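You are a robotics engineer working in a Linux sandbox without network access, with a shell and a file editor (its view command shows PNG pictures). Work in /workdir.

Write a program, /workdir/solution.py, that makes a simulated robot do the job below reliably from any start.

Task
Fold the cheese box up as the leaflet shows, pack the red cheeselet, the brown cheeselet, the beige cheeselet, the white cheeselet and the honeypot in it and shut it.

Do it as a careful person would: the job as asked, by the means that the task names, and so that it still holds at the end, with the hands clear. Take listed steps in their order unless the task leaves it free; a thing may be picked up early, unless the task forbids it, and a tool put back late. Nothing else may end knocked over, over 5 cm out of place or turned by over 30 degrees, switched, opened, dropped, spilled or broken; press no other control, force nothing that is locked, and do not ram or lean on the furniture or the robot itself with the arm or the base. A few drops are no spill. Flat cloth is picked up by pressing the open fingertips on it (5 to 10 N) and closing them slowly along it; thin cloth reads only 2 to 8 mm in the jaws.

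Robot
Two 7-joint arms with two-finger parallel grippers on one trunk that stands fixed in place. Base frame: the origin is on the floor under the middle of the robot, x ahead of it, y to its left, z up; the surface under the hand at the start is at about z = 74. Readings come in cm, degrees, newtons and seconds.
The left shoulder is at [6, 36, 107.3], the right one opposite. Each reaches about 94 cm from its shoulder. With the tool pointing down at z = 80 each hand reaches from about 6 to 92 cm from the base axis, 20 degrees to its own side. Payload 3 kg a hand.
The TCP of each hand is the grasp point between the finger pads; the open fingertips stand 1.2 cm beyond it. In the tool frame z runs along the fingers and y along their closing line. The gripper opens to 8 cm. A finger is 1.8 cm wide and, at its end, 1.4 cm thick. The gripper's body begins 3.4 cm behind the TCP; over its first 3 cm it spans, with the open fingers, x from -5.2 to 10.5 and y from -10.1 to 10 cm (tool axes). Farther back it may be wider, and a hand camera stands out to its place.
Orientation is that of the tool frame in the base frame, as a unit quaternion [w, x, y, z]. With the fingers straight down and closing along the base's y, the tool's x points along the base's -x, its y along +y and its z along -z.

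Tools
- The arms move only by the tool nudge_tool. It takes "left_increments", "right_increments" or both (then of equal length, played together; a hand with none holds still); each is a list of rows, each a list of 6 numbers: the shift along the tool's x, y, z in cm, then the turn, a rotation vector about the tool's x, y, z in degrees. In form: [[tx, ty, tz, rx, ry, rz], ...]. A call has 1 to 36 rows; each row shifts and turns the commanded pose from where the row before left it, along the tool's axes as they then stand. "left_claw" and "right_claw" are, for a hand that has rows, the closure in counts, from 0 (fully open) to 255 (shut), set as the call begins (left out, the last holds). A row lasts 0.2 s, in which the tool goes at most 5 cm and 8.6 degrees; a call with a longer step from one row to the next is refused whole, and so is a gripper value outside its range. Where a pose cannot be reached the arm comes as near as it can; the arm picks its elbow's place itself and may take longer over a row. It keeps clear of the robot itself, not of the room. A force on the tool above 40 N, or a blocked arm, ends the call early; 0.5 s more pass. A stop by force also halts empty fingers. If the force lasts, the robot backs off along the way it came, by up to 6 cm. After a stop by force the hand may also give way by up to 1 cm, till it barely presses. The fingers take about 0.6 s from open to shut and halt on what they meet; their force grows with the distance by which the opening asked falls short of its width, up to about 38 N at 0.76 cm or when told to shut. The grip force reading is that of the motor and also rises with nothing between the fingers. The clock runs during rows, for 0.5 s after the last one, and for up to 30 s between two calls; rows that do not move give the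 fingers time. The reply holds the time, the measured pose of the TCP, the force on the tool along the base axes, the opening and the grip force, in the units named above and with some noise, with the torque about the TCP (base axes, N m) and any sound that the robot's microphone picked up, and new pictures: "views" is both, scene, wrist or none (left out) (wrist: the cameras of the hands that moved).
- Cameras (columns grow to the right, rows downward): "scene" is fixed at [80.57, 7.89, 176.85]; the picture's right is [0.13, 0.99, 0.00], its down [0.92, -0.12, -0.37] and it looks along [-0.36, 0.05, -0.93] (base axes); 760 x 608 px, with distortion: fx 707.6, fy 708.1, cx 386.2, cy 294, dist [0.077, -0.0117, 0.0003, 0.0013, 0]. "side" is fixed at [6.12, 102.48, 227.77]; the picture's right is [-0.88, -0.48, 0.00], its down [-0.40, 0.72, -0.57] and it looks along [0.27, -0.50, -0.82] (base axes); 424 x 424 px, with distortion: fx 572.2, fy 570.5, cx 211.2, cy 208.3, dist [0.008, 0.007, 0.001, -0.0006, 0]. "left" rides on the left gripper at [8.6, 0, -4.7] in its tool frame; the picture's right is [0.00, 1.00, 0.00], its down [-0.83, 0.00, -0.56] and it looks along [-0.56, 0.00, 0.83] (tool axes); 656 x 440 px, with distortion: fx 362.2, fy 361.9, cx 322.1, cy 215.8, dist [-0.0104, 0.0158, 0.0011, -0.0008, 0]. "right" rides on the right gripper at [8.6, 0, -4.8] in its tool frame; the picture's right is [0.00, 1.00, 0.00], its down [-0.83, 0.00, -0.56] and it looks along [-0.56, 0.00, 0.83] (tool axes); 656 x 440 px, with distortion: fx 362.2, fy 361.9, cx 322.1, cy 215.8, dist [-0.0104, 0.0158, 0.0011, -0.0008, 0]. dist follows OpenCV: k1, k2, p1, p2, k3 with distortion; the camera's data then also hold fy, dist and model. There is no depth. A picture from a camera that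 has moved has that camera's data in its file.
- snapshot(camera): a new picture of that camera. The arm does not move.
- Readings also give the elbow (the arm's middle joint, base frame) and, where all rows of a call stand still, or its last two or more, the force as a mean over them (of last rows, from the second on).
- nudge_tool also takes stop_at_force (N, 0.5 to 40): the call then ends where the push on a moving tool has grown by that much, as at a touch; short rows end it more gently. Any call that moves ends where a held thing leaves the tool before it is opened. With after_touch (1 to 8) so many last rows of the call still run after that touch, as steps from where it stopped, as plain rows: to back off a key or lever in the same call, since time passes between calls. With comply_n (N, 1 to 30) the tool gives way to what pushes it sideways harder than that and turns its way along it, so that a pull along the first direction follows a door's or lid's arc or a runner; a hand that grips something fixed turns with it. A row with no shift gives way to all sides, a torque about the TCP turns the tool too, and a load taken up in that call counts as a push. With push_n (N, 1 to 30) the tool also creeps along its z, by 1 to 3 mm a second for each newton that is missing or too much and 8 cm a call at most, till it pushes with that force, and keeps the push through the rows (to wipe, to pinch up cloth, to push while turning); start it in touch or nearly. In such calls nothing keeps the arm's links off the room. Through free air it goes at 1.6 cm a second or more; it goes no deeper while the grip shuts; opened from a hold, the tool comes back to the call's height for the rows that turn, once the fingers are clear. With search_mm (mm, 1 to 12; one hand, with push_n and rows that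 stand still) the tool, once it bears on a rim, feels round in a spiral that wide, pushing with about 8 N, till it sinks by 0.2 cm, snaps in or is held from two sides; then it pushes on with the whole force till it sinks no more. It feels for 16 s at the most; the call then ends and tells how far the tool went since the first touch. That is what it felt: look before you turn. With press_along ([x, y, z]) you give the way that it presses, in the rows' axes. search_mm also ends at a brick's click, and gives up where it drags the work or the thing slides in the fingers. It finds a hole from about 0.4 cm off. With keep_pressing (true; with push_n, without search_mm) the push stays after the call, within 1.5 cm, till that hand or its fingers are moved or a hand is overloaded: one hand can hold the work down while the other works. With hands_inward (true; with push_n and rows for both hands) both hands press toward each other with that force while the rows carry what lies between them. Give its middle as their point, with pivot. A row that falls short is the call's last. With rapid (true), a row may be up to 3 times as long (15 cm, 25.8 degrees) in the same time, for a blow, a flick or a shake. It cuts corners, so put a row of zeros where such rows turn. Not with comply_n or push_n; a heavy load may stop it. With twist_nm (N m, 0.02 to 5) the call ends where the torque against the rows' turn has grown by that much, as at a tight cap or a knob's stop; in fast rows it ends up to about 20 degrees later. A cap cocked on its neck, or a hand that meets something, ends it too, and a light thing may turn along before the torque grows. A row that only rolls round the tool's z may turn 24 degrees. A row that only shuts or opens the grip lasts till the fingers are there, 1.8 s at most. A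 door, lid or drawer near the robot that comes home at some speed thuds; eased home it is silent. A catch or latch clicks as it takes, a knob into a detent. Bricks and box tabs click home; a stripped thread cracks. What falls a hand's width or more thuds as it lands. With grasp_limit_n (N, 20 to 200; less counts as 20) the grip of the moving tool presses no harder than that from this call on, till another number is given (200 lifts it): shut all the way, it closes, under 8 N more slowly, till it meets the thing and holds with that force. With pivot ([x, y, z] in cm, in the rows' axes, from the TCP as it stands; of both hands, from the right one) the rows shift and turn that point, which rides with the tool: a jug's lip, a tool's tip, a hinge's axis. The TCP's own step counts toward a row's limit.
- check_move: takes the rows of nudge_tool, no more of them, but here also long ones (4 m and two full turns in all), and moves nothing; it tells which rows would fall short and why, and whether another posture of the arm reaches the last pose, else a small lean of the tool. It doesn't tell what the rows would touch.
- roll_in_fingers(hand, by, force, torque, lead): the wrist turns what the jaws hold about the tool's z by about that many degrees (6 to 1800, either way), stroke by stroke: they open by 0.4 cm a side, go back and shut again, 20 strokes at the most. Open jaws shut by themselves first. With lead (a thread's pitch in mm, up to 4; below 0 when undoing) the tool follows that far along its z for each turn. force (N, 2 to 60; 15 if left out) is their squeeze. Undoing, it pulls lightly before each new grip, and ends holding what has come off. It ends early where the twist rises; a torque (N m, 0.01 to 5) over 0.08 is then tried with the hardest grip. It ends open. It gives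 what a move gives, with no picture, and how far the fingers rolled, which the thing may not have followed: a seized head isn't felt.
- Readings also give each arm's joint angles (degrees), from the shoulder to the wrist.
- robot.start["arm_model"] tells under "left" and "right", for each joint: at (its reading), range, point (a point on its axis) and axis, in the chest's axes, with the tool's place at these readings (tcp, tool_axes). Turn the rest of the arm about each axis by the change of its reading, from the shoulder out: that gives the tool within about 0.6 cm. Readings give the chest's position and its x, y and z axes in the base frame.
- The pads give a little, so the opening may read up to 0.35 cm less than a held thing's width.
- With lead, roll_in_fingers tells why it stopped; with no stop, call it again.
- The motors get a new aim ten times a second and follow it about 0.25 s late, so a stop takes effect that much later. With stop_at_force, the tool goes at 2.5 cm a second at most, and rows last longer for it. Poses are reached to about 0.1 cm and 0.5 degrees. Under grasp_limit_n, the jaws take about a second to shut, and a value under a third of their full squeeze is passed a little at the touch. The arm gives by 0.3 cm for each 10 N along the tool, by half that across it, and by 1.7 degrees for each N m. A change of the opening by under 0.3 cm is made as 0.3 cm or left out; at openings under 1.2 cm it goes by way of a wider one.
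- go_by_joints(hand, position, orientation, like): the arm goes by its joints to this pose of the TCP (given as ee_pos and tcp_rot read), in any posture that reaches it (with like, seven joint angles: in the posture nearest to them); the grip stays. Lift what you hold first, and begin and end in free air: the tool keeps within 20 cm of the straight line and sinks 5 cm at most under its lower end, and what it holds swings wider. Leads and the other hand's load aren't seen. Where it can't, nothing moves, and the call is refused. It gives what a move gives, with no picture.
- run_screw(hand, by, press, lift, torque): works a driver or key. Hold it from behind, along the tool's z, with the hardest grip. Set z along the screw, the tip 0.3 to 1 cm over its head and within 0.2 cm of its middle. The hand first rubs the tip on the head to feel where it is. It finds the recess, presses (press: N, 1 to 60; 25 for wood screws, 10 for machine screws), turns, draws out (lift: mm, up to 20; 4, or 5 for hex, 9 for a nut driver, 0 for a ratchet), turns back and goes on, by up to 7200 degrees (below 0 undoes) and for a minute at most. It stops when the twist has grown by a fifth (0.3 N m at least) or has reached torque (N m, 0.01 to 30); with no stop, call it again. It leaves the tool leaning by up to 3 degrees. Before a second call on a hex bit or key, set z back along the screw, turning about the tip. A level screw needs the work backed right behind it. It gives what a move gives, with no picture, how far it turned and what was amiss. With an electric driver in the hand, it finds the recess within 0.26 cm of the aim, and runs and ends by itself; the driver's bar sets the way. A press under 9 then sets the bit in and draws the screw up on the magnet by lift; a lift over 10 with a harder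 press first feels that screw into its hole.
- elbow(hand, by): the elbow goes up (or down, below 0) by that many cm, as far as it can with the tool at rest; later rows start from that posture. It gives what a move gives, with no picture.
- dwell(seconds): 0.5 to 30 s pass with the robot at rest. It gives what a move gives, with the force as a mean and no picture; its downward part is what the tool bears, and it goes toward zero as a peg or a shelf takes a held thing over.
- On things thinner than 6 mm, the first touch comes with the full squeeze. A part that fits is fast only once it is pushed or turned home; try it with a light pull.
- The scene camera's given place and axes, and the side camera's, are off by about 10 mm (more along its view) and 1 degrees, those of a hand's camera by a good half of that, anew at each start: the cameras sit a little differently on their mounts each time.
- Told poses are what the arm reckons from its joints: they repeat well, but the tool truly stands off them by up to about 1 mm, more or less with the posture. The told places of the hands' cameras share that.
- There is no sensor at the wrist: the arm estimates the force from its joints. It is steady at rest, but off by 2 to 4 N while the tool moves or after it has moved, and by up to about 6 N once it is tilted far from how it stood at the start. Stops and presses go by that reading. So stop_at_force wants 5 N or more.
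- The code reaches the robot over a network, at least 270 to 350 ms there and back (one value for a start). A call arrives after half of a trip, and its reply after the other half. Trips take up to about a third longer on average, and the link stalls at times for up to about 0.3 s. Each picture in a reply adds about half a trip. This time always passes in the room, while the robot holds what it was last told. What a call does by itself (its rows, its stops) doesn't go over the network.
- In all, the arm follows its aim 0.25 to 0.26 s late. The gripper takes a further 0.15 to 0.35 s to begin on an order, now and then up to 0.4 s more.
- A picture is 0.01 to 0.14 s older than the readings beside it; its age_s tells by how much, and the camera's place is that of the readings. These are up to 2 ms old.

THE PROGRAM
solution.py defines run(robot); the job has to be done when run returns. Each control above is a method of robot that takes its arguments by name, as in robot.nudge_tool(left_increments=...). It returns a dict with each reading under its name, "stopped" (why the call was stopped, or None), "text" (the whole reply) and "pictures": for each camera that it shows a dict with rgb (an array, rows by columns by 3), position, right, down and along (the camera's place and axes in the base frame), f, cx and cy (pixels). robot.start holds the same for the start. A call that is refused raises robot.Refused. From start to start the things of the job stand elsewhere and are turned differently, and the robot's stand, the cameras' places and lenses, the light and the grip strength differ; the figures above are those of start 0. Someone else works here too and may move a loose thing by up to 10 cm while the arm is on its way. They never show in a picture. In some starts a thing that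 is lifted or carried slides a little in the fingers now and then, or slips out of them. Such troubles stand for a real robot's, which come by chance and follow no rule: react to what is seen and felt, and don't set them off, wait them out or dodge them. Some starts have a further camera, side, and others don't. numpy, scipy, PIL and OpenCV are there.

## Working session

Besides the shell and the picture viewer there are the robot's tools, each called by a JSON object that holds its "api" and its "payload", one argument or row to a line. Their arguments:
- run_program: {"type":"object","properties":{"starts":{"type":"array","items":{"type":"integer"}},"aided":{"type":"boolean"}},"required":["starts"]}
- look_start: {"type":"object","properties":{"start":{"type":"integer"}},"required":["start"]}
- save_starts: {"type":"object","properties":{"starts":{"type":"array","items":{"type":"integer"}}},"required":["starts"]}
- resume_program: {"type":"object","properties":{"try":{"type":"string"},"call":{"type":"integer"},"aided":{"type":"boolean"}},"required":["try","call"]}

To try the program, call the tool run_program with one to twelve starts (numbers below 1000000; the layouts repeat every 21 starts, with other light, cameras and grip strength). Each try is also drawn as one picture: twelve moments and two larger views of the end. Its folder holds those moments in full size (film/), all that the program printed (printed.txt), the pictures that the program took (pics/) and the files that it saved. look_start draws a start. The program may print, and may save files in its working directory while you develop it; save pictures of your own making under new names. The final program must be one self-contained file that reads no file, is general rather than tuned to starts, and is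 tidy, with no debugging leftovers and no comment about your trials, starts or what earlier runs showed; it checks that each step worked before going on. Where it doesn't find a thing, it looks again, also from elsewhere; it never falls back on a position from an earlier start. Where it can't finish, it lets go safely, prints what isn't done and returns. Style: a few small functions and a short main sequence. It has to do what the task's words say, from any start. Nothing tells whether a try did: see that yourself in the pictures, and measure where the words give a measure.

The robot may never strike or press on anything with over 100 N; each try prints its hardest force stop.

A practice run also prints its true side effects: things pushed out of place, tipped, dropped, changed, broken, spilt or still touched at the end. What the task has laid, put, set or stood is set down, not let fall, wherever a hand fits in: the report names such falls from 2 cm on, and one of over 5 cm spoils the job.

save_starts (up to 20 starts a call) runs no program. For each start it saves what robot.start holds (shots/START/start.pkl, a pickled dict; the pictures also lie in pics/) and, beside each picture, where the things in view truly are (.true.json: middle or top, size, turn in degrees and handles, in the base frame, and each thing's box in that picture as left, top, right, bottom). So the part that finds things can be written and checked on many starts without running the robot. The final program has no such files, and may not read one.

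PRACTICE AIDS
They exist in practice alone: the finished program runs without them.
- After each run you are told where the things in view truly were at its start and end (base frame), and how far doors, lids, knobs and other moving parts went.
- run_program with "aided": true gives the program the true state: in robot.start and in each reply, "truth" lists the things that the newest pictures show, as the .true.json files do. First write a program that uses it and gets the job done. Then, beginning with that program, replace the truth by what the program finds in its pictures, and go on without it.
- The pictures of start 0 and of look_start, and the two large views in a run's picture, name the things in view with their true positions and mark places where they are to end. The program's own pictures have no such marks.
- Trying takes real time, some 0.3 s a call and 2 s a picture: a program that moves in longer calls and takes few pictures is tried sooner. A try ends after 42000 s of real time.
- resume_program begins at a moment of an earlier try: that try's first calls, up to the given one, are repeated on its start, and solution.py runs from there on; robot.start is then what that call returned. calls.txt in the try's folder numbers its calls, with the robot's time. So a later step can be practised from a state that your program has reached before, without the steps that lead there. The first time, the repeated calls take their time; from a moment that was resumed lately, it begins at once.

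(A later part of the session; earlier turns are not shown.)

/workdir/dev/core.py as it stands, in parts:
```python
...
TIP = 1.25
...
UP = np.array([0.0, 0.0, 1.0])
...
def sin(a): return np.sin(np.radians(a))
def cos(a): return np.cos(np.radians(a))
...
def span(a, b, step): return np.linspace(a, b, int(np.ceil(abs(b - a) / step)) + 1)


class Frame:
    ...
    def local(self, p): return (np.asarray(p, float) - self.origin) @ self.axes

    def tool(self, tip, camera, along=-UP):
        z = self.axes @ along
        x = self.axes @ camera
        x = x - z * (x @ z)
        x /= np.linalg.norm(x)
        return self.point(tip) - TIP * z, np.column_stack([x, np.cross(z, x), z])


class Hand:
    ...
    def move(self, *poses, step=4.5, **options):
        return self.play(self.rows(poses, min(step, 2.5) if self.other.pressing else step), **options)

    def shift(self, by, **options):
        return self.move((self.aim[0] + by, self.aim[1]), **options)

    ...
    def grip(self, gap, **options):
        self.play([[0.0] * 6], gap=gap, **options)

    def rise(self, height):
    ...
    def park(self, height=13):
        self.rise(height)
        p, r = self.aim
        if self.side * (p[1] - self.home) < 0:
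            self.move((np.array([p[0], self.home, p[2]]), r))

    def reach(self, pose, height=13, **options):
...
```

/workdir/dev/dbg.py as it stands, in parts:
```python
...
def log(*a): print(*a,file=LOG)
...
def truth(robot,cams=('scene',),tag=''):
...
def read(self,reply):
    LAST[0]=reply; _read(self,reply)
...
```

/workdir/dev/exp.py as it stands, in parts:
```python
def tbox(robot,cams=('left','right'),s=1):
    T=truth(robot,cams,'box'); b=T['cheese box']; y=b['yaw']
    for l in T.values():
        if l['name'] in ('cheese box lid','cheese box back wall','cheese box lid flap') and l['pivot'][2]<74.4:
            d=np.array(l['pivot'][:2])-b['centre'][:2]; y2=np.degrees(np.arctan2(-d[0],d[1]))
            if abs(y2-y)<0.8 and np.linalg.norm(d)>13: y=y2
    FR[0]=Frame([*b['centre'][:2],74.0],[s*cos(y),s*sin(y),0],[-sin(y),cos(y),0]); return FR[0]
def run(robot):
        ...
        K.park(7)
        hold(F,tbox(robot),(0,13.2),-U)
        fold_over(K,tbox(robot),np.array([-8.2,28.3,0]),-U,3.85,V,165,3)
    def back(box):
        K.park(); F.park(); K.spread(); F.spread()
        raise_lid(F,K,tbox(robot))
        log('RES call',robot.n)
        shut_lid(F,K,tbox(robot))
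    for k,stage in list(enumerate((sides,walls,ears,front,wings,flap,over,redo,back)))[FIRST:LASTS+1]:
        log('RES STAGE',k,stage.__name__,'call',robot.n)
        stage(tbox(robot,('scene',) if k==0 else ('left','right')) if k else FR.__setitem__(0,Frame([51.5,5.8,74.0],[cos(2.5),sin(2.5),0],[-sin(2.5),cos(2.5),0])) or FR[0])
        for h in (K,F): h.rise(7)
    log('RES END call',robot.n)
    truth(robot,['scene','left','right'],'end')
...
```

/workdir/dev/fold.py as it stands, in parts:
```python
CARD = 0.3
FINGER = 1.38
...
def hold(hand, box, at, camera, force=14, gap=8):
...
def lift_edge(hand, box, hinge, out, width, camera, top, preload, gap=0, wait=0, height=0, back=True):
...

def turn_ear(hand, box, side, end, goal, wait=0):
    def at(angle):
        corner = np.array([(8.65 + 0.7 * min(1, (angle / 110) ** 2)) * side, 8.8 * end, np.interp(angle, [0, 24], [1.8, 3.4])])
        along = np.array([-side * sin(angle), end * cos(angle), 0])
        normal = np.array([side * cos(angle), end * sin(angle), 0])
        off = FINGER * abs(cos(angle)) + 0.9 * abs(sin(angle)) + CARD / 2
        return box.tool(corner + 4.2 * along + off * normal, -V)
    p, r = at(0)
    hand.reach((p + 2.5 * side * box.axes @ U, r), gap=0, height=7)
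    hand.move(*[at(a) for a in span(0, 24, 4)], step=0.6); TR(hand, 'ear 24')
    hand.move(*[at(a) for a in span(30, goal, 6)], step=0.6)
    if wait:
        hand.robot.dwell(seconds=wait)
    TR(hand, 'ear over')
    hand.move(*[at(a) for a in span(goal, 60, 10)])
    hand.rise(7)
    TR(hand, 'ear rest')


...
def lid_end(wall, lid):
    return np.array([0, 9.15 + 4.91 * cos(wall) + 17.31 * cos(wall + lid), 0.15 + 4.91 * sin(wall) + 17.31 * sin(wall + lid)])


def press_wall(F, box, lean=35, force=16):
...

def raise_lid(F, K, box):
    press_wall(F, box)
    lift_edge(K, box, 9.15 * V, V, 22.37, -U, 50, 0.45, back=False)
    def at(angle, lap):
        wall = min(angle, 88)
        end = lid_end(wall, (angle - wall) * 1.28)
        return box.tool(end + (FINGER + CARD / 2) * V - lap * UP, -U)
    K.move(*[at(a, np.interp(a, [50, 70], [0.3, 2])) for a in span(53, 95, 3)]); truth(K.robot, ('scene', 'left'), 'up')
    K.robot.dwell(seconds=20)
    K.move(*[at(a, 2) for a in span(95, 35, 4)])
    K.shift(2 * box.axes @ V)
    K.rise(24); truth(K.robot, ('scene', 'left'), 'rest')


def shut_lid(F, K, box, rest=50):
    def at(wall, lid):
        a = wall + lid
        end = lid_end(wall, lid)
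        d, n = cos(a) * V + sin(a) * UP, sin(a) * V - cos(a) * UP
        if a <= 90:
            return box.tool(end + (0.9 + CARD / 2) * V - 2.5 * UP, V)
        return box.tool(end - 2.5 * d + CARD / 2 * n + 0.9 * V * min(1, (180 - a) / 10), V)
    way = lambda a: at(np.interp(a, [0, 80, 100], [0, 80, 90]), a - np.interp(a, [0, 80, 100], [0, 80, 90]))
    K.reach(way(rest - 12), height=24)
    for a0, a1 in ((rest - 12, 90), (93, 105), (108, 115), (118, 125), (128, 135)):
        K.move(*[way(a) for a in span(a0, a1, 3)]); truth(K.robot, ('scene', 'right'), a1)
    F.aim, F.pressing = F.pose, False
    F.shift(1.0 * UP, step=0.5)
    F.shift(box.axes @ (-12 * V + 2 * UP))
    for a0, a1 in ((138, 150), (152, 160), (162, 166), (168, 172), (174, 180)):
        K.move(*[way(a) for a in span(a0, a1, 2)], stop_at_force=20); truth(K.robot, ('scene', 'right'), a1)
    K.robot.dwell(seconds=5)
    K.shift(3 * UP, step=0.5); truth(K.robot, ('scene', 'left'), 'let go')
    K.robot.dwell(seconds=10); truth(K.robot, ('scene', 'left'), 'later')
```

{"api": "resume_program", "payload": {
  "try": "052_start15",
  "call": 386,
  "aided": true
}}

```text
start 15: the program ran to its end; ended at 1049 s after 78 calls; force stops 0; side effects: none; picture: runs/054_start15/film.png
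truly, at the start (base frame, cm): cheese box middle [51.5, 5.8, 74.1], turned 3.0 degrees; red cheeselet middle [44.6, 47.6, 75.2], turned 106.0 degrees; cheese box inside top [51.5, 6.0, 74.3], turned 3.0 degrees; brown cheeselet middle [63.6, 48.2, 75.2], turned 24.0 degrees; beige cheeselet middle [75.3, 31.6, 75.2], turned 150.0 degrees; white cheeselet middle [60.9, -23.9, 75.2], turned -144.0 degrees; honeypot middle [79.2, -22.6, 75.5], turned 165.0 degrees; cheese box wall top middle [52.1, -8.6, 74.1], turned to -0.0 degrees (shut 90.0, open 0.0); cheese box front wall middle [52.0, -5.8, 74.1], turned to -0.0 degrees (shut 90.0, open 0.0); cheese box inner wall middle [52.2, -11.3, 74.1], turned to 0.0 degrees (shut 90.0, open 0.0); cheese box left front ear middle [40.9, -6.4, 74.1], turned to -0.0 degrees (shut 90.0, open 0.0); cheese box left lid wing middle [40.4, 28.4, 74.1], turned to 0.0 degrees (shut 90.0, open 0.0); cheese box left side middle [40.4, 5.3, 74.1], turned to 0.0 degrees (shut 90.0, open 0.0); cheese box right front ear middle [63.1, -5.4, 74.1], turned to -0.0 degrees (shut 90.0, open 0.0); cheese box lid middle [50.5, 28.5, 74.1], turned to 0.0 degrees (shut 90.0, open 0.0); cheese box lid flap middle [50.0, 39.1, 74.1], turned to 0.0 degrees (shut 90.0, open 0.0)
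truly, at the end (base frame, cm): cheese box middle [53.0, 4.8, 74.2], turned 3.0 degrees; red cheeselet middle [44.6, 47.6, 75.2], turned 106.0 degrees; cheese box inside top [53.0, 5.0, 74.3], turned 3.0 degrees; brown cheeselet middle [63.6, 48.2, 75.2], turned 24.0 degrees; beige cheeselet middle [75.3, 31.6, 75.2], turned 150.0 degrees; white cheeselet middle [60.9, -23.9, 75.2], turned -144.0 degrees; honeypot middle [79.2, -22.6, 75.5], turned 165.0 degrees; cheese box wall top middle [53.5, -4.0, 79.1], turned to 84.8 degrees (shut 90.0, open 0.0); cheese box inner wall middle [53.5, -3.6, 76.7], turned to 94.3 degrees (shut 90.0, open 0.0); cheese box front wall middle [53.5, -4.3, 76.6], turned to 89.4 degrees (shut 90.0, open 0.0); cheese box right front ear middle [59.3, -3.6, 76.7], turned to 89.6 degrees (shut 90.0, open 0.0); cheese box left front ear middle [47.7, -4.3, 76.7], turned to 89.6 degrees (shut 90.0, open 0.0); cheese box right side middle [61.6, 5.4, 76.6], turned to 89.0 degrees (shut 90.0, open 0.0); cheese box left side middle [44.3, 4.3, 76.6], turned to 89.0 degrees (shut 90.0, open 0.0); cheese box left back ear middle [46.5, 13.7, 76.6], turned to 80.5 degrees (shut 90.0, open 0.0); cheese box right back ear middle [58.4, 14.7, 76.6], turned to 75.4 degrees (shut 90.0, open 0.0)
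truly, parts that move: cheese box wall top turns from 90 (shut) to 0 (open) degrees: -0 at the start, -0 to 84.8 on the way, 84.8 at the end; cheese box front wall turns from 90 (shut) to 0 (open) degrees: -0 at the start, -0 to 90.5 on the way, 89.4 at the end; cheese box inner wall turns from 90 (shut) to 0 (open) degrees: 0 at the start, 0 to 96.7 on the way, 94.3 at the end; cheese box left front ear turns from 90 (shut) to 0 (open) degrees: -0 at the start, -0 to 89.6 on the way, 89.6 at the end; cheese box left lid wing turns from 90 (shut) to 0 (open) degrees: 0 at the start, 0 to 90.4 on the way, 90.4 at the end; cheese box left side turns from 90 (shut) to 0 (open) degrees: 0 at the start, 0 to 89 on the way, 89 at the end; cheese box right front ear turns from 90 (shut) to 0 (open) degrees: -0 at the start, -0 to 89.6 on the way, 89.6 at the end; cheese box lid turns from 90 (shut) to 0 (open) degrees: 0 at the start, 0 to 5.5 on the way, 5.5 at the end
```

```bash
cd /workdir; dev/e2
```

```text
RES STAGE 8 back call 386
box [52.9, 5.0] 3.0 0 LBE=80.6 LLW=90.4 FLAP=102.8 RBE=75.3 RLW=91.6 | 
box [52.9, 5.0] 3.0 0 LLW=90.4 FLAP=102.8 RBE=75.3 RLW=91.6 | R -2.8 -35.0 16.0 F 0 -0 0
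RES off -0.07
lifted [53.0, 4.8] 3.0 0 LBE=80.5 LLW=90.4 LID=5.5 FLAP=103.0 RLW=91.6 | L -0.1 24.5 16.6 F 1 1 0
up [53.0, 4.8] 3.0 0 LBE=80.5 LLW=90.4 RBE=75.4 | L -0.0 8.7 20.1 F 0 2 1
rest [53.0, 4.8] 3.0 0 LBE=80.5 FLAP=102.9 RBE=75.4 | L -0.1 30.8 23.9 F 2 -0 0
RES call 418
box [53.0, 4.8] 3.0 0 LBE=80.5 FLAP=102.9 RBE=75.4 | 
90 [53.0, 4.8] 3.0 0 LBE=80.5 RBE=75.4 RLW=91.6 | L 0.0 10.6 19.8 F 0 -0 0
105 [53.0, 4.8] 3.0 0 LBE=80.5 LLW=90.4 RBE=75.4 RLW=91.6 | L -0.0 6.3 19.4 F 1 1 1
115 [53.0, 4.8] 3.0 0 LBE=80.5 LID=5.5 RBE=75.4 RLW=91.6 | L 0.1 3.9 18.5 F -0 1 0
125 [53.0, 4.8] 3.0 0 LBE=80.5 LID=5.5 RBE=75.4 RLW=91.6 | L 0.1 1.6 17.3 F 0 1 -0
135 [53.0, 4.8] 3.0 0 LBE=80.5 LID=5.5 RBE=75.4 RLW=91.6 | L 0.1 -0.4 15.6 F 1 0 0
150 [53.0, 4.8] 3.0 0 LBE=80.5 LID=5.5 RBE=75.4 RLW=91.6 | L 0.1 -2.8 12.6 F -0 -0 0
160 [53.0, 4.8] 3.0 0 LBE=80.5 LLW=90.4 LID=5.5 RBE=75.4 RLW=91.6 | L 0.0 -3.9 10.2 F -0 0 0
166 [53.0, 4.8] 3.0 0 LBE=80.5 LLW=90.4 LID=5.5 RBE=75.4 RLW=91.6 | L 0.0 -4.3 8.7 F 1 1 -0
172 [53.0, 4.8] 3.0 0 LBE=80.5 LLW=90.4 LID=5.5 RBE=75.4 RLW=91.6 | L 0.1 -4.9 7.2 F 2 1 2
180 [53.0, 4.8] 3.0 0 LBE=80.5 LLW=90.4 LID=5.5 RBE=75.4 RLW=91.6 | L 0.0 -5.7 5.2 F 2 1 1
let go [53.0, 4.8] 3.0 0 LBE=80.5 LLW=90.4 LID=5.5 RBE=75.4 RLW=91.6 | L 0.1 -5.8 8.2 F 0 -1 -0
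later [53.0, 4.8] 3.0 0 LBE=80.5 RBE=75.4 | 
RES END call 461
end [53.0, 4.8] 3.0 0 LBE=80.5 RBE=75.4 | 
```

```bash
cd /workdir; python3 - <<'E'
s=open('/workdir/dev/fold.py').read()
a=s.index('def raise_lid'); b=s.index('def shut_lid')
s=s[:a]+'''def raise_lid(F, K, box):
    press_wall(F, box)
    lift_edge(K, box, 14.06 * V, V, 17.46, -U, 24, 0.45, back=False)
    start = box.local(K.aim[0] - TIP * UP) - lid_end(0, 24)
    def at(wall, lid):
        blend = min(1, wall / 60)
        return box.tool(lid_end(wall, lid) + (1 - blend) * start + blend * ((FINGER + CARD / 2) * V - 1.2 * UP), -U)
    way = [at(w, np.interp(w, [0, 40, 85], [24, 38, 32])) for w in span(2, 84, 2.5)]
    for i in range(0, len(way), 9):
        K.move(*way[i:i + 9]); truth(K.robot, ('scene', 'left'), 'up')
    K.robot.dwell(seconds=20)
    K.move(*[at(w, w / 2.6) for w in span(80, 25, 4)])
    K.shift(2 * box.axes @ V)
    K.rise(24); truth(K.robot, ('scene', 'left'), 'rest')


'''+s[b:]
s=s.replace("way = lambda a: at(np.interp(a, [0, 80, 100], [0, 80, 90]), a - np.interp(a, [0, 80, 100], [0, 80, 90]))","way = lambda a: at(np.interp(a, [0, 120], [0, 90]), a - np.interp(a, [0, 120], [0, 90]))")
open('/workdir/dev/fold.py','w').write(s)
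E
dev/mk
```

```text
(no output)
```

{"api": "resume_program", "payload": {
  "try": "052_start15",
  "call": 386,
  "aided": true
}}

```text
start 15: the program ran to its end; ended at 1051 s after 86 calls; force stops 0; side effects: none; picture: runs/055_start15/film.png
truly, at the start (base frame, cm): cheese box middle [51.5, 5.8, 74.1], turned 3.0 degrees; red cheeselet middle [44.6, 47.6, 75.2], turned 106.0 degrees; cheese box inside top [51.5, 6.0, 74.3], turned 3.0 degrees; brown cheeselet middle [63.6, 48.2, 75.2], turned 24.0 degrees; beige cheeselet middle [75.3, 31.6, 75.2], turned 150.0 degrees; white cheeselet middle [60.9, -23.9, 75.2], turned -144.0 degrees; honeypot middle [79.2, -22.6, 75.5], turned 165.0 degrees; cheese box wall top middle [52.1, -8.6, 74.1], turned to -0.0 degrees (shut 90.0, open 0.0); cheese box front wall middle [52.0, -5.8, 74.1], turned to -0.0 degrees (shut 90.0, open 0.0); cheese box inner wall middle [52.2, -11.3, 74.1], turned to 0.0 degrees (shut 90.0, open 0.0); cheese box left front ear middle [40.9, -6.4, 74.1], turned to -0.0 degrees (shut 90.0, open 0.0); cheese box left lid wing middle [40.4, 28.4, 74.1], turned to 0.0 degrees (shut 90.0, open 0.0); cheese box left side middle [40.4, 5.3, 74.1], turned to 0.0 degrees (shut 90.0, open 0.0); cheese box right front ear middle [63.1, -5.4, 74.1], turned to -0.0 degrees (shut 90.0, open 0.0); cheese box lid middle [50.5, 28.5, 74.1], turned to 0.0 degrees (shut 90.0, open 0.0); cheese box lid flap middle [50.0, 39.1, 74.1], turned to 0.0 degrees (shut 90.0, open 0.0)
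truly, at the end (base frame, cm): cheese box middle [53.0, 4.8, 74.2], turned 3.0 degrees; red cheeselet middle [44.6, 47.6, 75.2], turned 106.0 degrees; cheese box inside top [53.0, 4.9, 74.3], turned 3.0 degrees; brown cheeselet middle [63.6, 48.2, 75.2], turned 24.0 degrees; beige cheeselet middle [75.3, 31.6, 75.2], turned 150.0 degrees; white cheeselet middle [60.9, -23.9, 75.2], turned -144.0 degrees; honeypot middle [79.2, -22.6, 75.5], turned 165.0 degrees; cheese box wall top middle [53.5, -4.1, 79.1], turned to 85.8 degrees (shut 90.0, open 0.0); cheese box inner wall middle [53.5, -3.7, 76.7], turned to 93.3 degrees (shut 90.0, open 0.0); cheese box front wall middle [53.5, -4.4, 76.6], turned to 89.4 degrees (shut 90.0, open 0.0); cheese box right front ear middle [59.2, -3.7, 76.6], turned to 89.6 degrees (shut 90.0, open 0.0); cheese box left front ear middle [47.7, -4.4, 76.6], turned to 89.6 degrees (shut 90.0, open 0.0); cheese box right side middle [61.7, 5.3, 76.6], turned to 89.1 degrees (shut 90.0, open 0.0); cheese box left side middle [44.3, 4.3, 76.6], turned to 89.1 degrees (shut 90.0, open 0.0); cheese box left back ear middle [46.5, 13.7, 76.6], turned to 80.5 degrees (shut 90.0, open 0.0); cheese box right back ear middle [58.4, 14.6, 76.6], turned to 75.3 degrees (shut 90.0, open 0.0)
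truly, parts that move: cheese box wall top turns from 90 (shut) to 0 (open) degrees: -0 at the start, -0 to 85.8 on the way, 85.8 at the end; cheese box front wall turns from 90 (shut) to 0 (open) degrees: -0 at the start, -0 to 90.5 on the way, 89.4 at the end; cheese box inner wall turns from 90 (shut) to 0 (open) degrees: 0 at the start, 0 to 96.7 on the way, 93.3 at the end; cheese box left front ear turns from 90 (shut) to 0 (open) degrees: -0 at the start, -0 to 89.6 on the way, 89.6 at the end; cheese box left lid wing turns from 90 (shut) to 0 (open) degrees: 0 at the start, 0 to 90.4 on the way, 90.4 at the end; cheese box left side turns from 90 (shut) to 0 (open) degrees: 0 at the start, 0 to 89.1 on the way, 89.1 at the end; cheese box right front ear turns from 90 (shut) to 0 (open) degrees: -0 at the start, -0 to 90.5 on the way, 89.6 at the end; cheese box lid turns from 90 (shut) to 0 (open) degrees: 0 at the start, 0 to 12.8 on the way, 8.2 at the end
```

```bash
cd /workdir; dev/e2
```

```text
RES STAGE 8 back call 386
box [52.9, 5.0] 3.0 0 LBE=80.6 LLW=90.4 FLAP=102.8 RBE=75.3 RLW=91.6 | 
box [52.9, 5.0] 3.0 0 LLW=90.4 FLAP=102.8 RBE=75.3 RLW=91.6 | R -2.8 -34.9 16.0 F -1 1 0
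RES off -0.05
lifted [53.0, 4.7] 3.0 0 LLW=90.4 LID=12.8 FLAP=106.6 RBE=75.3 RLW=91.6 | L -0.1 31.2 6.9 F 1 8 1
up [53.0, 4.7] 3.0 0 LLW=90.4 LID=8.1 FLAP=102.8 RLW=91.6 | L -0.0 25.2 15.3 F -0 0 0
up [53.0, 4.7] 3.0 0 LBE=80.5 LLW=90.4 RBE=75.4 RLW=91.6 | L -0.0 16.7 19.8 F -1 1 -0
up [53.0, 4.7] 3.0 0 LBE=80.5 LLW=90.4 RBE=75.4 | L 0.0 9.4 20.6 F 1 1 1
up [53.0, 4.7] 3.0 0 LBE=80.5 LLW=90.4 RBE=75.4 | L 0.0 3.7 19.6 F 1 -1 1
rest [53.0, 4.7] 3.0 0 LBE=80.5 FLAP=102.8 RBE=75.3 | L -0.1 31.3 24.0 F 0 1 0
RES call 426
box [53.0, 4.7] 3.0 0 LBE=80.5 FLAP=102.8 RBE=75.3 | 
90 [53.0, 4.7] 3.0 0 LBE=80.5 RBE=75.3 RLW=91.6 | L -0.0 12.2 19.6 F 0 1 1
105 [53.0, 4.7] 3.0 0 LBE=80.5 RBE=75.3 RLW=91.6 | L 0.0 7.4 19.5 F 1 0 -0
115 [53.0, 4.7] 3.0 0 LBE=80.5 LID=8.1 RBE=75.3 RLW=91.6 | L 0.0 4.3 18.7 F 1 1 1
125 [53.0, 4.7] 3.0 0 LBE=80.5 LID=8.1 RBE=75.3 RLW=91.6 | L 0.1 1.8 17.4 F 1 1 -0
135 [53.0, 4.7] 3.0 0 LBE=80.5 LID=8.1 RBE=75.3 RLW=91.6 | L 0.1 -0.2 15.8 F 1 -1 -1
150 [53.0, 4.8] 3.0 0 LBE=80.5 LID=8.2 RBE=75.3 RLW=91.6 | L 0.1 -2.7 12.8 F -0 0 1
160 [53.0, 4.8] 3.0 0 LBE=80.5 LLW=90.4 LID=8.2 RBE=75.3 RLW=91.6 | L 0.0 -3.8 10.4 F 0 1 0
166 [53.0, 4.8] 3.0 0 LBE=80.5 LLW=90.4 LID=8.2 RBE=75.3 RLW=91.6 | L 0.0 -4.3 9.0 F 1 1 2
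172 [53.0, 4.8] 3.0 0 LBE=80.5 LLW=90.4 LID=8.2 RBE=75.3 RLW=91.6 | L 0.1 -4.8 7.4 F 0 1 1
180 [53.0, 4.8] 3.0 0 LBE=80.5 LLW=90.4 LID=8.2 RBE=75.3 RLW=91.6 | L 0.1 -5.7 5.4 F 1 0 0
let go [53.0, 4.8] 3.0 0 LBE=80.5 LLW=90.4 LID=8.2 RBE=75.3 RLW=91.6 | L 0.1 -5.7 8.4 F 1 0 0
later [53.0, 4.8] 3.0 0 LBE=80.5 RBE=75.3 | 
RES END call 469
end [53.0, 4.8] 3.0 0 LBE=80.5 RBE=75.3 | 
```

```bash
cd /workdir; python3 - <<'E'
s=open('/workdir/dev/fold.py').read()
a=s.index('def raise_lid'); b=s.index('def shut_lid')
s=s[:a]+'''def raise_lid(F, K, box):
    press_wall(F, box)
    def at(a):
        lean = max(0, a - 18) * 0.9
        shaft = cos(lean) * UP - sin(lean) * V
        return box.tool(lid_end(0.88 * a, 0.16 * a) + 1.9 * shaft, -U, -shaft)
    K.reach(at(0), gap=4, height=7)
    K.grip(0); log('RES grip', K.gap)
    for a in (30, 58):
        K.move(*[at(x) for x in span(a - 28, a, 2)]); truth(K.robot, ('scene', 'left', 'right'), a)
    K.robot.dwell(seconds=10)
    K.move(*[at(x) for x in span(58, 26, 2)])
    K.grip(4)
    K.rise(17); truth(K.robot, ('scene', 'left', 'right'), 'rest')
    def at(a, lead):
        wall, lid = 0.8 * a, 0.26 * a
        return box.tool(lid_end(wall, lid) + (0.9 + CARD / 2 - lead) * V - np.interp(a, [25, 60], [1.3, 2.5]) * UP, V)
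    K.reach(at(22, -1.5), gap=0, height=17)
    K.move(at(24, 0.3), step=0.4)
    for a in (50, 76, 102):
        K.move(*[at(x, 0.3) for x in span(a - 24, a, 2.5)]); truth(K.robot, ('scene', 'right'), a)
    K.robot.dwell(seconds=20)
    K.move(*[at(a, -0.5) for a in span(100, 40, 4)])
    K.rise(24); truth(K.robot, ('scene', 'left', 'right'), 'rest')


'''+s[b:]
open('/workdir/dev/fold.py','w').write(s)
E
dev/mk
```

```text
(no output)
```

{"api": "resume_program", "payload": {
  "try": "052_start15",
  "call": 386,
  "aided": true
}}

```text
start 15: the program ran to its end; ended at 1076 s after 96 calls; force stops 0; side effects: none; picture: runs/056_start15/film.png
truly, at the start (base frame, cm): cheese box middle [51.5, 5.8, 74.1], turned 3.0 degrees; red cheeselet middle [44.6, 47.6, 75.2], turned 106.0 degrees; cheese box inside top [51.5, 6.0, 74.3], turned 3.0 degrees; brown cheeselet middle [63.6, 48.2, 75.2], turned 24.0 degrees; beige cheeselet middle [75.3, 31.6, 75.2], turned 150.0 degrees; white cheeselet middle [60.9, -23.9, 75.2], turned -144.0 degrees; honeypot middle [79.2, -22.6, 75.5], turned 165.0 degrees; cheese box wall top middle [52.1, -8.6, 74.1], turned to -0.0 degrees (shut 90.0, open 0.0); cheese box front wall middle [52.0, -5.8, 74.1], turned to -0.0 degrees (shut 90.0, open 0.0); cheese box inner wall middle [52.2, -11.3, 74.1], turned to 0.0 degrees (shut 90.0, open 0.0); cheese box left front ear middle [40.9, -6.4, 74.1], turned to -0.0 degrees (shut 90.0, open 0.0); cheese box left lid wing middle [40.4, 28.4, 74.1], turned to 0.0 degrees (shut 90.0, open 0.0); cheese box left side middle [40.4, 5.3, 74.1], turned to 0.0 degrees (shut 90.0, open 0.0); cheese box right front ear middle [63.1, -5.4, 74.1], turned to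 -0.0 degrees (shut 90.0, open 0.0); cheese box lid middle [50.5, 28.5, 74.1], turned to 0.0 degrees (shut 90.0, open 0.0); cheese box lid flap middle [50.0, 39.1, 74.1], turned to 0.0 degrees (shut 90.0, open 0.0)
truly, at the end (base frame, cm): cheese box middle [52.9, 5.0, 74.1], turned 3.0 degrees; red cheeselet middle [44.6, 47.6, 75.2], turned 106.0 degrees; cheese box inside top [52.9, 5.2, 74.3], turned 3.0 degrees; brown cheeselet middle [63.6, 48.2, 75.2], turned 24.0 degrees; beige cheeselet middle [75.3, 31.6, 75.2], turned 150.0 degrees; white cheeselet middle [60.9, -23.9, 75.2], turned -144.0 degrees; honeypot middle [79.2, -22.6, 75.5], turned 165.0 degrees; cheese box wall top middle [53.5, -3.8, 79.1], turned to 82.6 degrees (shut 90.0, open 0.0); cheese box inner wall middle [53.4, -3.4, 76.7], turned to 96.5 degrees (shut 90.0, open 0.0); cheese box front wall middle [53.5, -4.1, 76.6], turned to 89.5 degrees (shut 90.0, open 0.0); cheese box left front ear middle [47.7, -4.1, 76.7], turned to 89.6 degrees (shut 90.0, open 0.0); cheese box right front ear middle [59.2, -3.5, 76.7], turned to 89.6 degrees (shut 90.0, open 0.0); cheese box left side middle [44.3, 4.5, 76.6], turned to 88.9 degrees (shut 90.0, open 0.0); cheese box right side middle [61.6, 5.5, 76.6], turned to 88.8 degrees (shut 90.0, open 0.0); cheese box left back ear middle [46.4, 14.0, 76.7], turned to 80.5 degrees (shut 90.0, open 0.0); cheese box right back ear middle [58.4, 14.9, 76.7], turned to 75.8 degrees (shut 90.0, open 0.0)
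truly, parts that move: cheese box wall top turns from 90 (shut) to 0 (open) degrees: -0 at the start, -0 to 82.6 on the way, 82.6 at the end; cheese box front wall turns from 90 (shut) to 0 (open) degrees: -0 at the start, -0 to 90.6 on the way, 89.5 at the end; cheese box inner wall turns from 90 (shut) to 0 (open) degrees: 0 at the start, 0 to 96.7 on the way, 96.5 at the end; cheese box left front ear turns from 90 (shut) to 0 (open) degrees: -0 at the start, -0 to 89.6 on the way, 89.6 at the end; cheese box left lid wing turns from 90 (shut) to 0 (open) degrees: 0 at the start, 0 to 90.4 on the way, 90.4 at the end; cheese box left side turns from 90 (shut) to 0 (open) degrees: 0 at the start, 0 to 88.9 on the way, 88.9 at the end; cheese box right front ear turns from 90 (shut) to 0 (open) degrees: -0 at the start, -0 to 89.6 on the way, 89.6 at the end; cheese box lid turns from 90 (shut) to 0 (open) degrees: 0 at the start, 0 to 47.3 on the way, 18.2 at the end
```

```bash
cd /workdir; dev/e2
```

```text
RES STAGE 8 back call 386
box [52.9, 5.0] 3.0 0 LBE=80.6 LLW=90.4 FLAP=102.8 RBE=75.3 RLW=91.6 | 
box [52.9, 5.0] 3.0 0 LLW=90.4 FLAP=102.8 RBE=75.3 RLW=91.6 | R -2.8 -34.9 16.0 F -1 1 0
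RES grip 0.28
30 [53.0, 5.0] 3.0 1 LLW=90.4 LID=18.7 FLAP=67.4 RLW=91.6 | L -0.1 28.0 13.2 F 0 2 0
58 [53.0, 5.2] 4.0 4 LBE=80.6 LLW=90.4 LID=47.3 FLAP=59.3 RLW=91.6 | L -0.1 19.7 20.5 F 0 2 -3
rest [53.0, 5.2] 3.0 0 LLW=90.4 LID=19.8 FLAP=83.4 RLW=91.6 | L -0.0 28.8 17.0 F 1 1 -0
50 [53.0, 5.2] 3.0 0 LLW=90.4 LID=18.3 FLAP=103.1 RLW=91.6 | L -0.1 23.9 14.9 F 2 1 -1
76 [53.0, 5.1] 3.0 0 LBE=80.5 LLW=90.4 LID=18.2 RLW=91.6 | L -0.1 15.1 19.0 F 0 1 0
102 [53.0, 5.1] 3.0 0 LLW=90.4 LID=18.2 RBE=75.8 RLW=91.6 | L -0.1 5.2 19.0 F 0 0 -0
rest [53.0, 5.1] 3.0 0 LBE=80.5 FLAP=103.1 RBE=75.8 | L -0.1 27.6 24.0 F 1 -0 0
RES call 437
box [53.0, 5.1] 3.0 0 LBE=80.5 FLAP=103.1 RBE=75.8 | 
90 [53.0, 5.1] 3.0 0 LBE=80.5 LLW=90.4 RBE=75.8 | L -0.1 12.0 19.5 F 1 2 -1
105 [53.0, 5.1] 3.0 0 LBE=80.5 RBE=75.8 | L -0.1 7.2 19.3 F 1 1 0
115 [53.0, 5.1] 3.0 0 LBE=80.5 RBE=75.8 | L -0.1 4.2 18.6 F 1 -0 0
125 [53.0, 5.1] 3.0 0 LBE=80.5 RBE=75.8 | L -0.1 1.6 17.2 F 0 1 1
135 [53.0, 5.1] 3.0 0 LBE=80.5 RBE=75.8 | L -0.1 -0.4 15.6 F -0 -0 0
150 [52.9, 5.0] 3.0 0 LBE=80.5 RBE=75.8 | L -0.0 -2.8 12.6 F 1 -0 2
160 [52.9, 5.0] 3.0 0 LBE=80.5 RBE=75.8 | L -0.1 -3.9 10.2 F 1 0 -0
166 [52.9, 5.0] 3.0 0 LBE=80.5 RBE=75.8 | L -0.1 -4.4 8.7 F 0 -1 1
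172 [52.9, 5.0] 3.0 0 LBE=80.5 RBE=75.8 | L -0.1 -4.9 7.2 F 1 -0 0
180 [52.9, 5.0] 3.0 0 LBE=80.5 RBE=75.8 | L -0.1 -5.8 5.2 F 1 1 0
let go [52.9, 5.0] 3.0 0 LBE=80.5 RBE=75.8 | L -0.0 -5.8 8.2 F 1 -1 0
later [52.9, 5.0] 3.0 0 LBE=80.5 RBE=75.8 | 
RES END call 479
end [52.9, 5.0] 3.0 0 LBE=80.5 RBE=75.8 | 
```

```bash
cd /workdir; python3 - <<'E'
s=open('/workdir/dev/fold.py').read()
s=s.replace("def turn_ear(hand, box, side, end, goal, wait=0):","def turn_ear(hand, box, side, end, goal, wait=0, start=0, give=0.7):")
s=s.replace("8.65 + 0.7 * min(1,","8.65 + give * min(1,")
s=s.replace("""    p, r = at(0)
    hand.reach((p + 2.5 * side * box.axes @ U, r), gap=0, height=7)
    hand.move(*[at(a) for a in span(0, 24, 4)], step=0.6); TR(hand, 'ear 24')
    hand.move(*[at(a) for a in span(30, goal, 6)], step=0.6)""","""    p, r = at(start)
    hand.reach((p + 2.5 * box.axes @ (side * cos(start) * U + end * sin(start) * V), r), gap=0, height=7)
    hand.move(*[at(a) for a in (*span(start, start + 24, 4), *span(start + 30, goal, 6))], step=0.6)""")
a=s.index('def raise_lid'); b=s.index('def shut_lid')
s=s[:a]+'''def raise_lid(F, K, box):
    press_wall(F, box)
    lift_edge(K, box, 9.15 * V, V, 22.37, -U, 12, 0.4, back=False)
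    start = box.local(K.aim[0] - TIP * UP) - lid_end(12, 0)
    def at(a):
        blend = np.interp(a, [40, 75], [0, 1])
        lid = np.interp(a, [12, 30, 100], [0, 20, 30])
        return box.tool(lid_end(a - 0.78 * lid, lid) + (1 - blend) * start + blend * ((FINGER + CARD / 2) * V - 1.5 * UP), -U)
    way = [at(a) for a in span(14, 108, 2.5)]
    for i in range(0, len(way), 8):
        K.move(*way[i:i + 8]); truth(K.robot, ('scene', 'right'), 'up')
    K.robot.dwell(seconds=20)
    K.move(*[at(a) for a in span(104, 45, 4)])
    K.shift(2 * box.axes @ V)
    K.rise(24); truth(K.robot, ('scene', 'left', 'right'), 'rest')


'''+s[b:]
open('/workdir/dev/fold.py','w').write(s)
s=open('/workdir/dev/exp.py').read()
s=s.replace("""    def back(box):
""","""    def touch(box):
        F.rise(7); K.park(); F.park()
        hold(K,tbox(robot),(0,27),V)
        for s in (-1,1): turn_ear(F,tbox(robot),s,1,165,5,start=70,give=0.1)
    def back(box):
""").replace("redo,back)","redo,touch,back)").replace("386,8,8","386,8,9")
open('/workdir/dev/exp.py','w').write(s)
E
dev/mk
```

```text
(no output)
```

{"api": "resume_program", "payload": {
  "try": "052_start15",
  "call": 386,
  "aided": true
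}}

```text
start 15: the program ran to its end; ended at 1128 s after 124 calls; force stops 0; side effects: none; picture: runs/057_start15/film.png
truly, at the start (base frame, cm): cheese box middle [51.5, 5.8, 74.1], turned 3.0 degrees; red cheeselet middle [44.6, 47.6, 75.2], turned 106.0 degrees; cheese box inside top [51.5, 6.0, 74.3], turned 3.0 degrees; brown cheeselet middle [63.6, 48.2, 75.2], turned 24.0 degrees; beige cheeselet middle [75.3, 31.6, 75.2], turned 150.0 degrees; white cheeselet middle [60.9, -23.9, 75.2], turned -144.0 degrees; honeypot middle [79.2, -22.6, 75.5], turned 165.0 degrees; cheese box wall top middle [52.1, -8.6, 74.1], turned to -0.0 degrees (shut 90.0, open 0.0); cheese box front wall middle [52.0, -5.8, 74.1], turned to -0.0 degrees (shut 90.0, open 0.0); cheese box inner wall middle [52.2, -11.3, 74.1], turned to 0.0 degrees (shut 90.0, open 0.0); cheese box left front ear middle [40.9, -6.4, 74.1], turned to -0.0 degrees (shut 90.0, open 0.0); cheese box left lid wing middle [40.4, 28.4, 74.1], turned to 0.0 degrees (shut 90.0, open 0.0); cheese box left side middle [40.4, 5.3, 74.1], turned to 0.0 degrees (shut 90.0, open 0.0); cheese box right front ear middle [63.1, -5.4, 74.1], turned to -0.0 degrees (shut 90.0, open 0.0); cheese box lid middle [50.5, 28.5, 74.1], turned to 0.0 degrees (shut 90.0, open 0.0); cheese box lid flap middle [50.0, 39.1, 74.1], turned to 0.0 degrees (shut 90.0, open 0.0)
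truly, at the end (base frame, cm): cheese box middle [53.0, 4.9, 74.1], turned 3.0 degrees; red cheeselet middle [44.6, 47.6, 75.2], turned 106.0 degrees; cheese box inside top [52.9, 5.1, 74.3], turned 3.0 degrees; brown cheeselet middle [63.6, 48.2, 75.2], turned 24.0 degrees; beige cheeselet middle [75.3, 31.6, 75.2], turned 150.0 degrees; white cheeselet middle [60.9, -23.9, 75.2], turned -144.0 degrees; honeypot middle [79.2, -22.6, 75.5], turned 165.0 degrees; cheese box wall top middle [53.5, -3.9, 79.1], turned to 83.0 degrees (shut 90.0, open 0.0); cheese box inner wall middle [53.4, -3.5, 76.7], turned to 96.1 degrees (shut 90.0, open 0.0); cheese box front wall middle [53.5, -4.2, 76.6], turned to 89.5 degrees (shut 90.0, open 0.0); cheese box right front ear middle [59.2, -3.6, 76.7], turned to 89.6 degrees (shut 90.0, open 0.0); cheese box left front ear middle [47.7, -4.2, 76.7], turned to 89.6 degrees (shut 90.0, open 0.0); cheese box right side middle [61.6, 5.4, 76.6], turned to 88.9 degrees (shut 90.0, open 0.0); cheese box left side middle [44.3, 4.4, 76.6], turned to 88.9 degrees (shut 90.0, open 0.0); cheese box right back ear middle [58.4, 13.6, 76.6], turned to 99.1 degrees (shut 90.0, open 0.0); cheese box left back ear middle [46.5, 13.1, 76.6], turned to 95.4 degrees (shut 90.0, open 0.0)
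truly, parts that move: cheese box wall top turns from 90 (shut) to 0 (open) degrees: -0 at the start, -0 to 83 on the way, 83 at the end; cheese box front wall turns from 90 (shut) to 0 (open) degrees: -0 at the start, -0 to 90.5 on the way, 89.5 at the end; cheese box inner wall turns from 90 (shut) to 0 (open) degrees: 0 at the start, 0 to 96.7 on the way, 96.1 at the end; cheese box left front ear turns from 90 (shut) to 0 (open) degrees: -0 at the start, -0 to 89.6 on the way, 89.6 at the end; cheese box left lid wing turns from 90 (shut) to 0 (open) degrees: 0 at the start, 0 to 90.4 on the way, 90.4 at the end; cheese box left side turns from 90 (shut) to 0 (open) degrees: 0 at the start, 0 to 88.9 on the way, 88.9 at the end; cheese box right front ear turns from 90 (shut) to 0 (open) degrees: -0 at the start, -0 to 89.6 on the way, 89.6 at the end; cheese box lid turns from 90 (shut) to 0 (open) degrees: 0 at the start, 0 to 37.5 on the way, 10.8 at the end
```

```bash
cd /workdir; dev/e2
```

```text
RES STAGE 8 touch call 386
box [52.9, 5.0] 3.0 0 LBE=80.6 LLW=90.4 FLAP=102.8 RBE=75.3 RLW=91.6 | 
box [52.9, 5.0] 3.0 0 LLW=90.4 FLAP=102.8 RLW=91.6 | R -2.8 -34.9 13.1 F 0 0 0
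box [52.9, 5.0] 3.0 0 LLW=90.4 FLAP=102.8 RBE=75.3 RLW=91.6 | L 0.0 27.0 0.2 F -2 -0 15
ear over [52.9, 5.0] 3.0 0 LBE=161.0 LLW=90.4 FLAP=102.8 RBE=75.3 RLW=91.6 | R -5.7 5.3 3.5 F -1 1 1
ear rest [52.9, 5.0] 3.0 0 LBE=95.5 LLW=90.4 FLAP=102.8 RBE=75.3 RLW=91.6 | R -5.5 12.4 7.2 F 0 1 2
box [52.9, 5.0] 3.0 0 LBE=95.5 LLW=90.4 FLAP=102.8 RBE=75.3 RLW=91.6 | 
ear over [52.9, 5.0] 3.0 0 LBE=95.5 LLW=90.4 FLAP=102.8 RBE=167.5 RLW=91.6 | R 6.3 5.2 3.5 F -1 1 -1
ear rest [52.9, 5.0] 3.0 0 LBE=95.5 LLW=90.4 FLAP=102.8 RBE=99.2 RLW=91.6 | R 6.1 12.4 7.1 F 0 0 1
RES STAGE 9 back call 419
box [52.9, 5.0] 3.0 0 LBE=95.4 LLW=90.4 FLAP=102.8 RBE=99.2 RLW=91.6 | L -0.2 27.1 7.0 F 0 0 0
box [52.9, 5.0] 3.0 0 LLW=90.4 FLAP=102.8 RLW=91.6 | R 3.4 -35.2 16.0 F -1 -0 0
RES off -0.05
lifted [53.0, 4.9] 3.0 0 LLW=90.4 LID=7.0 FLAP=106.8 RBE=99.1 RLW=91.6 | L -0.1 32.1 4.5 F -0 3 1
up [53.0, 4.9] 3.0 0 LLW=90.4 LID=23.9 FLAP=105.6 RLW=91.6 | L -0.1 29.1 11.3 F -1 2 1
up [53.0, 4.9] 3.0 0 LLW=90.4 LID=37.5 FLAP=104.2 RLW=91.6 | L -0.1 24.1 16.5 F -1 2 0
up [53.0, 4.9] 3.0 0 LBE=95.4 LLW=90.4 RBE=99.1 RLW=91.6 | L -0.0 17.7 19.4 F 1 0 0
up [53.0, 4.9] 3.0 0 BW=2.7 LBE=95.4 LLW=90.4 RBE=99.1 RLW=91.6 | L 0.0 10.4 20.4 F 2 0 1
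up [53.0, 4.9] 3.0 0 LLW=90.4 LID=10.7 FLAP=102.9 RBE=99.1 RLW=91.6 | L 0.0 3.9 19.3 F 1 1 -0
rest [53.0, 4.9] 3.0 0 BW=2.7 LBE=95.4 FLAP=102.9 RBE=99.1 | L -0.1 27.8 24.0 F -0 0 0
RES call 464
box [53.0, 4.9] 3.0 0 BW=2.7 LBE=95.4 FLAP=102.9 RBE=99.1 | 
90 [53.0, 4.9] 3.0 0 BW=2.7 LBE=95.4 RBE=99.1 RLW=91.6 | L -0.1 12.0 19.5 F 1 1 -0
105 [53.0, 4.9] 3.0 0 BW=2.7 LBE=95.4 RBE=99.1 RLW=91.6 | L 0.1 7.3 19.3 F 1 0 1
115 [53.0, 4.9] 3.0 0 BW=2.7 LBE=95.4 RBE=99.1 RLW=91.6 | L 0.0 4.2 18.5 F 1 0 -0
125 [53.0, 4.9] 3.0 0 BW=2.7 LBE=95.4 LID=10.7 RBE=99.1 | L 0.1 1.7 17.2 F -0 1 1
135 [53.0, 4.9] 3.0 0 BW=2.7 LBE=95.4 LID=10.7 RBE=99.1 | L 0.0 -0.3 15.6 F 0 1 0
150 [53.0, 4.9] 3.0 0 BW=2.7 LBE=95.4 LID=10.8 RBE=99.1 | L 0.1 -2.6 12.6 F 1 1 0
160 [53.0, 4.9] 3.0 0 BW=2.7 LBE=95.4 LID=10.8 RBE=99.1 RLW=91.6 | L 0.0 -3.8 10.2 F -1 1 -0
166 [53.0, 4.9] 3.0 0 BW=2.7 LBE=95.4 LID=10.8 RBE=99.1 RLW=91.6 | L 0.1 -4.3 8.7 F 0 -0 2
172 [53.0, 4.9] 3.0 0 BW=2.7 LBE=95.4 LID=10.8 RBE=99.1 RLW=91.6 | L -0.0 -4.8 7.2 F -0 1 0
180 [53.0, 4.9] 3.0 0 BW=2.7 LBE=95.4 LID=10.8 RBE=99.1 RLW=91.6 | L -0.0 -5.7 5.2 F 2 1 1
let go [53.0, 4.9] 3.0 0 BW=2.7 LBE=95.4 LID=10.8 RBE=99.1 RLW=91.6 | L 0.0 -5.6 8.2 F -1 -0 -0
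later [53.0, 4.9] 3.0 0 LBE=95.4 RBE=99.1 | 
RES END call 507
end [53.0, 4.9] 3.0 0 LBE=95.4 RBE=99.1 | 
```

```bash
cd /workdir; python3 - <<'E'
s=open('/workdir/dev/fold.py').read()
a=s.index('def raise_lid'); b=s.index('def shut_lid')
s=s[:a]+'''def raise_lid(F, K, box):
    press_wall(F, box)
    def at(a):
        lean = max(0, a - 18) * 0.9
        shaft = cos(lean) * UP - sin(lean) * V
        return box.tool(lid_end(0.88 * a, 0.16 * a) + 1.9 * shaft, -U, -shaft)
    K.reach(at(0), gap=4, height=7)
    K.grip(0); log('RES grip', K.gap)
    for a in (30, 58):
        K.move(*[at(x) for x in span(a - 28, a, 2)]); truth(K.robot, ('scene', 'left', 'right'), a)
    K.robot.dwell(seconds=10)
    K.move(*[at(x) for x in span(58, 26, 2)])
    K.grip(4)
    K.rise(17); T = truth(K.robot, ('scene', 'left', 'right'), 'rest')
    end = box.local(T['cheese box lid flap']['pivot']) * [0, 1, 1]; log('RES end', end)
    swing_lid(K, box, end, 108)
    K.robot.dwell(seconds=20)
    K.shift(box.axes @ (12 * V + 0.5 * UP), step=1)
    K.shift(box.axes @ (9 * V - 2 * UP), step=1)
    K.rise(24); T = truth(K.robot, ('scene', 'left', 'right'), 'rest')
    return box.local(T['cheese box lid flap']['pivot']) * [0, 1, 1]


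def swing_lid(K, box, end, top):
    arm = end - [0, 9.15, 0.15]
    radius, first = np.linalg.norm(arm), np.degrees(np.arctan2(arm[2], arm[1]))
    def at(a, lead):
        r = np.interp(a, [first, first + 25], [radius, min(radius, 21.3)])
        lap = np.interp(a, [20, 50], [1.3, 2.3])
        return box.tool([0, 9.15 + r * cos(a) + 1.05 - lead, 0.15 + r * sin(a) - lap], V)
    K.reach(at(first, -1.5), gap=0, height=end[2] + 6)
    K.move(at(first, 0.2), step=0.4)
    way = [at(a, 0.2) for a in span(first, top, 2.5)]
    for i in range(0, len(way), 10):
        K.move(*way[i:i + 10]); truth(K.robot, ('scene', 'right'), 'up')


'''+s[b:]
s=s.replace("def shut_lid(F, K, box, rest=50):","def shut_lid(F, K, box, end):")
s=s.replace("""    K.reach(way(rest - 12), height=24)
    for a0, a1 in ((rest - 12, 90), (93, 105), (108, 115),""","""    swing_lid(K, box, end, 100)
    for a0, a1 in ((110, 115),""")
open('/workdir/dev/fold.py','w').write(s)
s=open('/workdir/dev/exp.py').read()
s=s.replace("        raise_lid(F,K,tbox","        end=raise_lid(F,K,tbox").replace("shut_lid(F,K,tbox(robot))","shut_lid(F,K,tbox(robot),end)").replace("386,8,9","419,9,9")
open('/workdir/dev/exp.py','w').write(s)
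E
dev/mk
```

```text
(no output)
```

{"api": "resume_program", "payload": {
  "try": "057_start15",
  "call": 419,
  "aided": true
}}

```text
start 15: the program ran to its end; ended at 1160 s after 107 calls; force stops 0; side effects: none; picture: runs/058_start15/film.png
truly, at the start (base frame, cm): cheese box middle [51.5, 5.8, 74.1], turned 3.0 degrees; red cheeselet middle [44.6, 47.6, 75.2], turned 106.0 degrees; cheese box inside top [51.5, 6.0, 74.3], turned 3.0 degrees; brown cheeselet middle [63.6, 48.2, 75.2], turned 24.0 degrees; beige cheeselet middle [75.3, 31.6, 75.2], turned 150.0 degrees; white cheeselet middle [60.9, -23.9, 75.2], turned -144.0 degrees; honeypot middle [79.2, -22.6, 75.5], turned 165.0 degrees; cheese box wall top middle [52.1, -8.6, 74.1], turned to -0.0 degrees (shut 90.0, open 0.0); cheese box front wall middle [52.0, -5.8, 74.1], turned to -0.0 degrees (shut 90.0, open 0.0); cheese box inner wall middle [52.2, -11.3, 74.1], turned to 0.0 degrees (shut 90.0, open 0.0); cheese box left front ear middle [40.9, -6.4, 74.1], turned to -0.0 degrees (shut 90.0, open 0.0); cheese box left lid wing middle [40.4, 28.4, 74.1], turned to 0.0 degrees (shut 90.0, open 0.0); cheese box left side middle [40.4, 5.3, 74.1], turned to 0.0 degrees (shut 90.0, open 0.0); cheese box right front ear middle [63.1, -5.4, 74.1], turned to -0.0 degrees (shut 90.0, open 0.0); cheese box lid middle [50.5, 28.5, 74.1], turned to 0.0 degrees (shut 90.0, open 0.0); cheese box lid flap middle [50.0, 39.1, 74.1], turned to 0.0 degrees (shut 90.0, open 0.0)
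truly, at the end (base frame, cm): cheese box middle [53.4, -2.9, 74.1], turned 4.0 degrees; red cheeselet middle [44.6, 47.6, 75.2], turned 106.0 degrees; cheese box inside top [53.4, -2.7, 74.3], turned 4.0 degrees; brown cheeselet middle [63.6, 48.2, 75.2], turned 24.0 degrees; beige cheeselet middle [75.3, 31.6, 75.2], turned 150.0 degrees; white cheeselet middle [60.9, -23.9, 75.2], turned -144.0 degrees; honeypot middle [79.2, -22.6, 75.5], turned 165.0 degrees; cheese box wall top middle [53.9, -11.7, 79.1], turned to 86.8 degrees (shut 90.0, open 0.0); cheese box front wall middle [54.0, -12.1, 76.6], turned to 89.4 degrees (shut 90.0, open 0.0); cheese box inner wall middle [53.9, -11.4, 76.7], turned to 92.4 degrees (shut 90.0, open 0.0); cheese box left front ear middle [48.2, -12.1, 76.6], turned to 89.6 degrees (shut 90.0, open 0.0); cheese box right front ear middle [59.7, -11.4, 76.6], turned to 89.6 degrees (shut 90.0, open 0.0); cheese box left side middle [44.7, -3.5, 76.6], turned to 89.1 degrees (shut 90.0, open 0.0); cheese box right side middle [62.0, -2.3, 76.6], turned to 89.1 degrees (shut 90.0, open 0.0); cheese box left back ear middle [46.9, 5.3, 76.6], turned to 95.1 degrees (shut 90.0, open 0.0); cheese box right back ear middle [58.8, 5.9, 76.6], turned to 98.8 degrees (shut 90.0, open 0.0)
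truly, parts that move: cheese box wall top turns from 90 (shut) to 0 (open) degrees: -0 at the start, -0 to 86.8 on the way, 86.8 at the end; cheese box front wall turns from 90 (shut) to 0 (open) degrees: -0 at the start, -0 to 90.4 on the way, 89.4 at the end; cheese box inner wall turns from 90 (shut) to 0 (open) degrees: 0 at the start, 0 to 96.7 on the way, 92.4 at the end; cheese box left front ear turns from 90 (shut) to 0 (open) degrees: -0 at the start, -0 to 89.6 on the way, 89.6 at the end; cheese box left lid wing turns from 90 (shut) to 0 (open) degrees: 0 at the start, 0 to 90.4 on the way, 90.4 at the end; cheese box left side turns from 90 (shut) to 0 (open) degrees: 0 at the start, 0 to 89.1 on the way, 89.1 at the end; cheese box right front ear turns from 90 (shut) to 0 (open) degrees: -0 at the start, -0 to 89.6 on the way, 89.6 at the end; cheese box lid turns from 90 (shut) to 0 (open) degrees: 0 at the start, -1.6 to 13.8 on the way, -1.4 at the end
```

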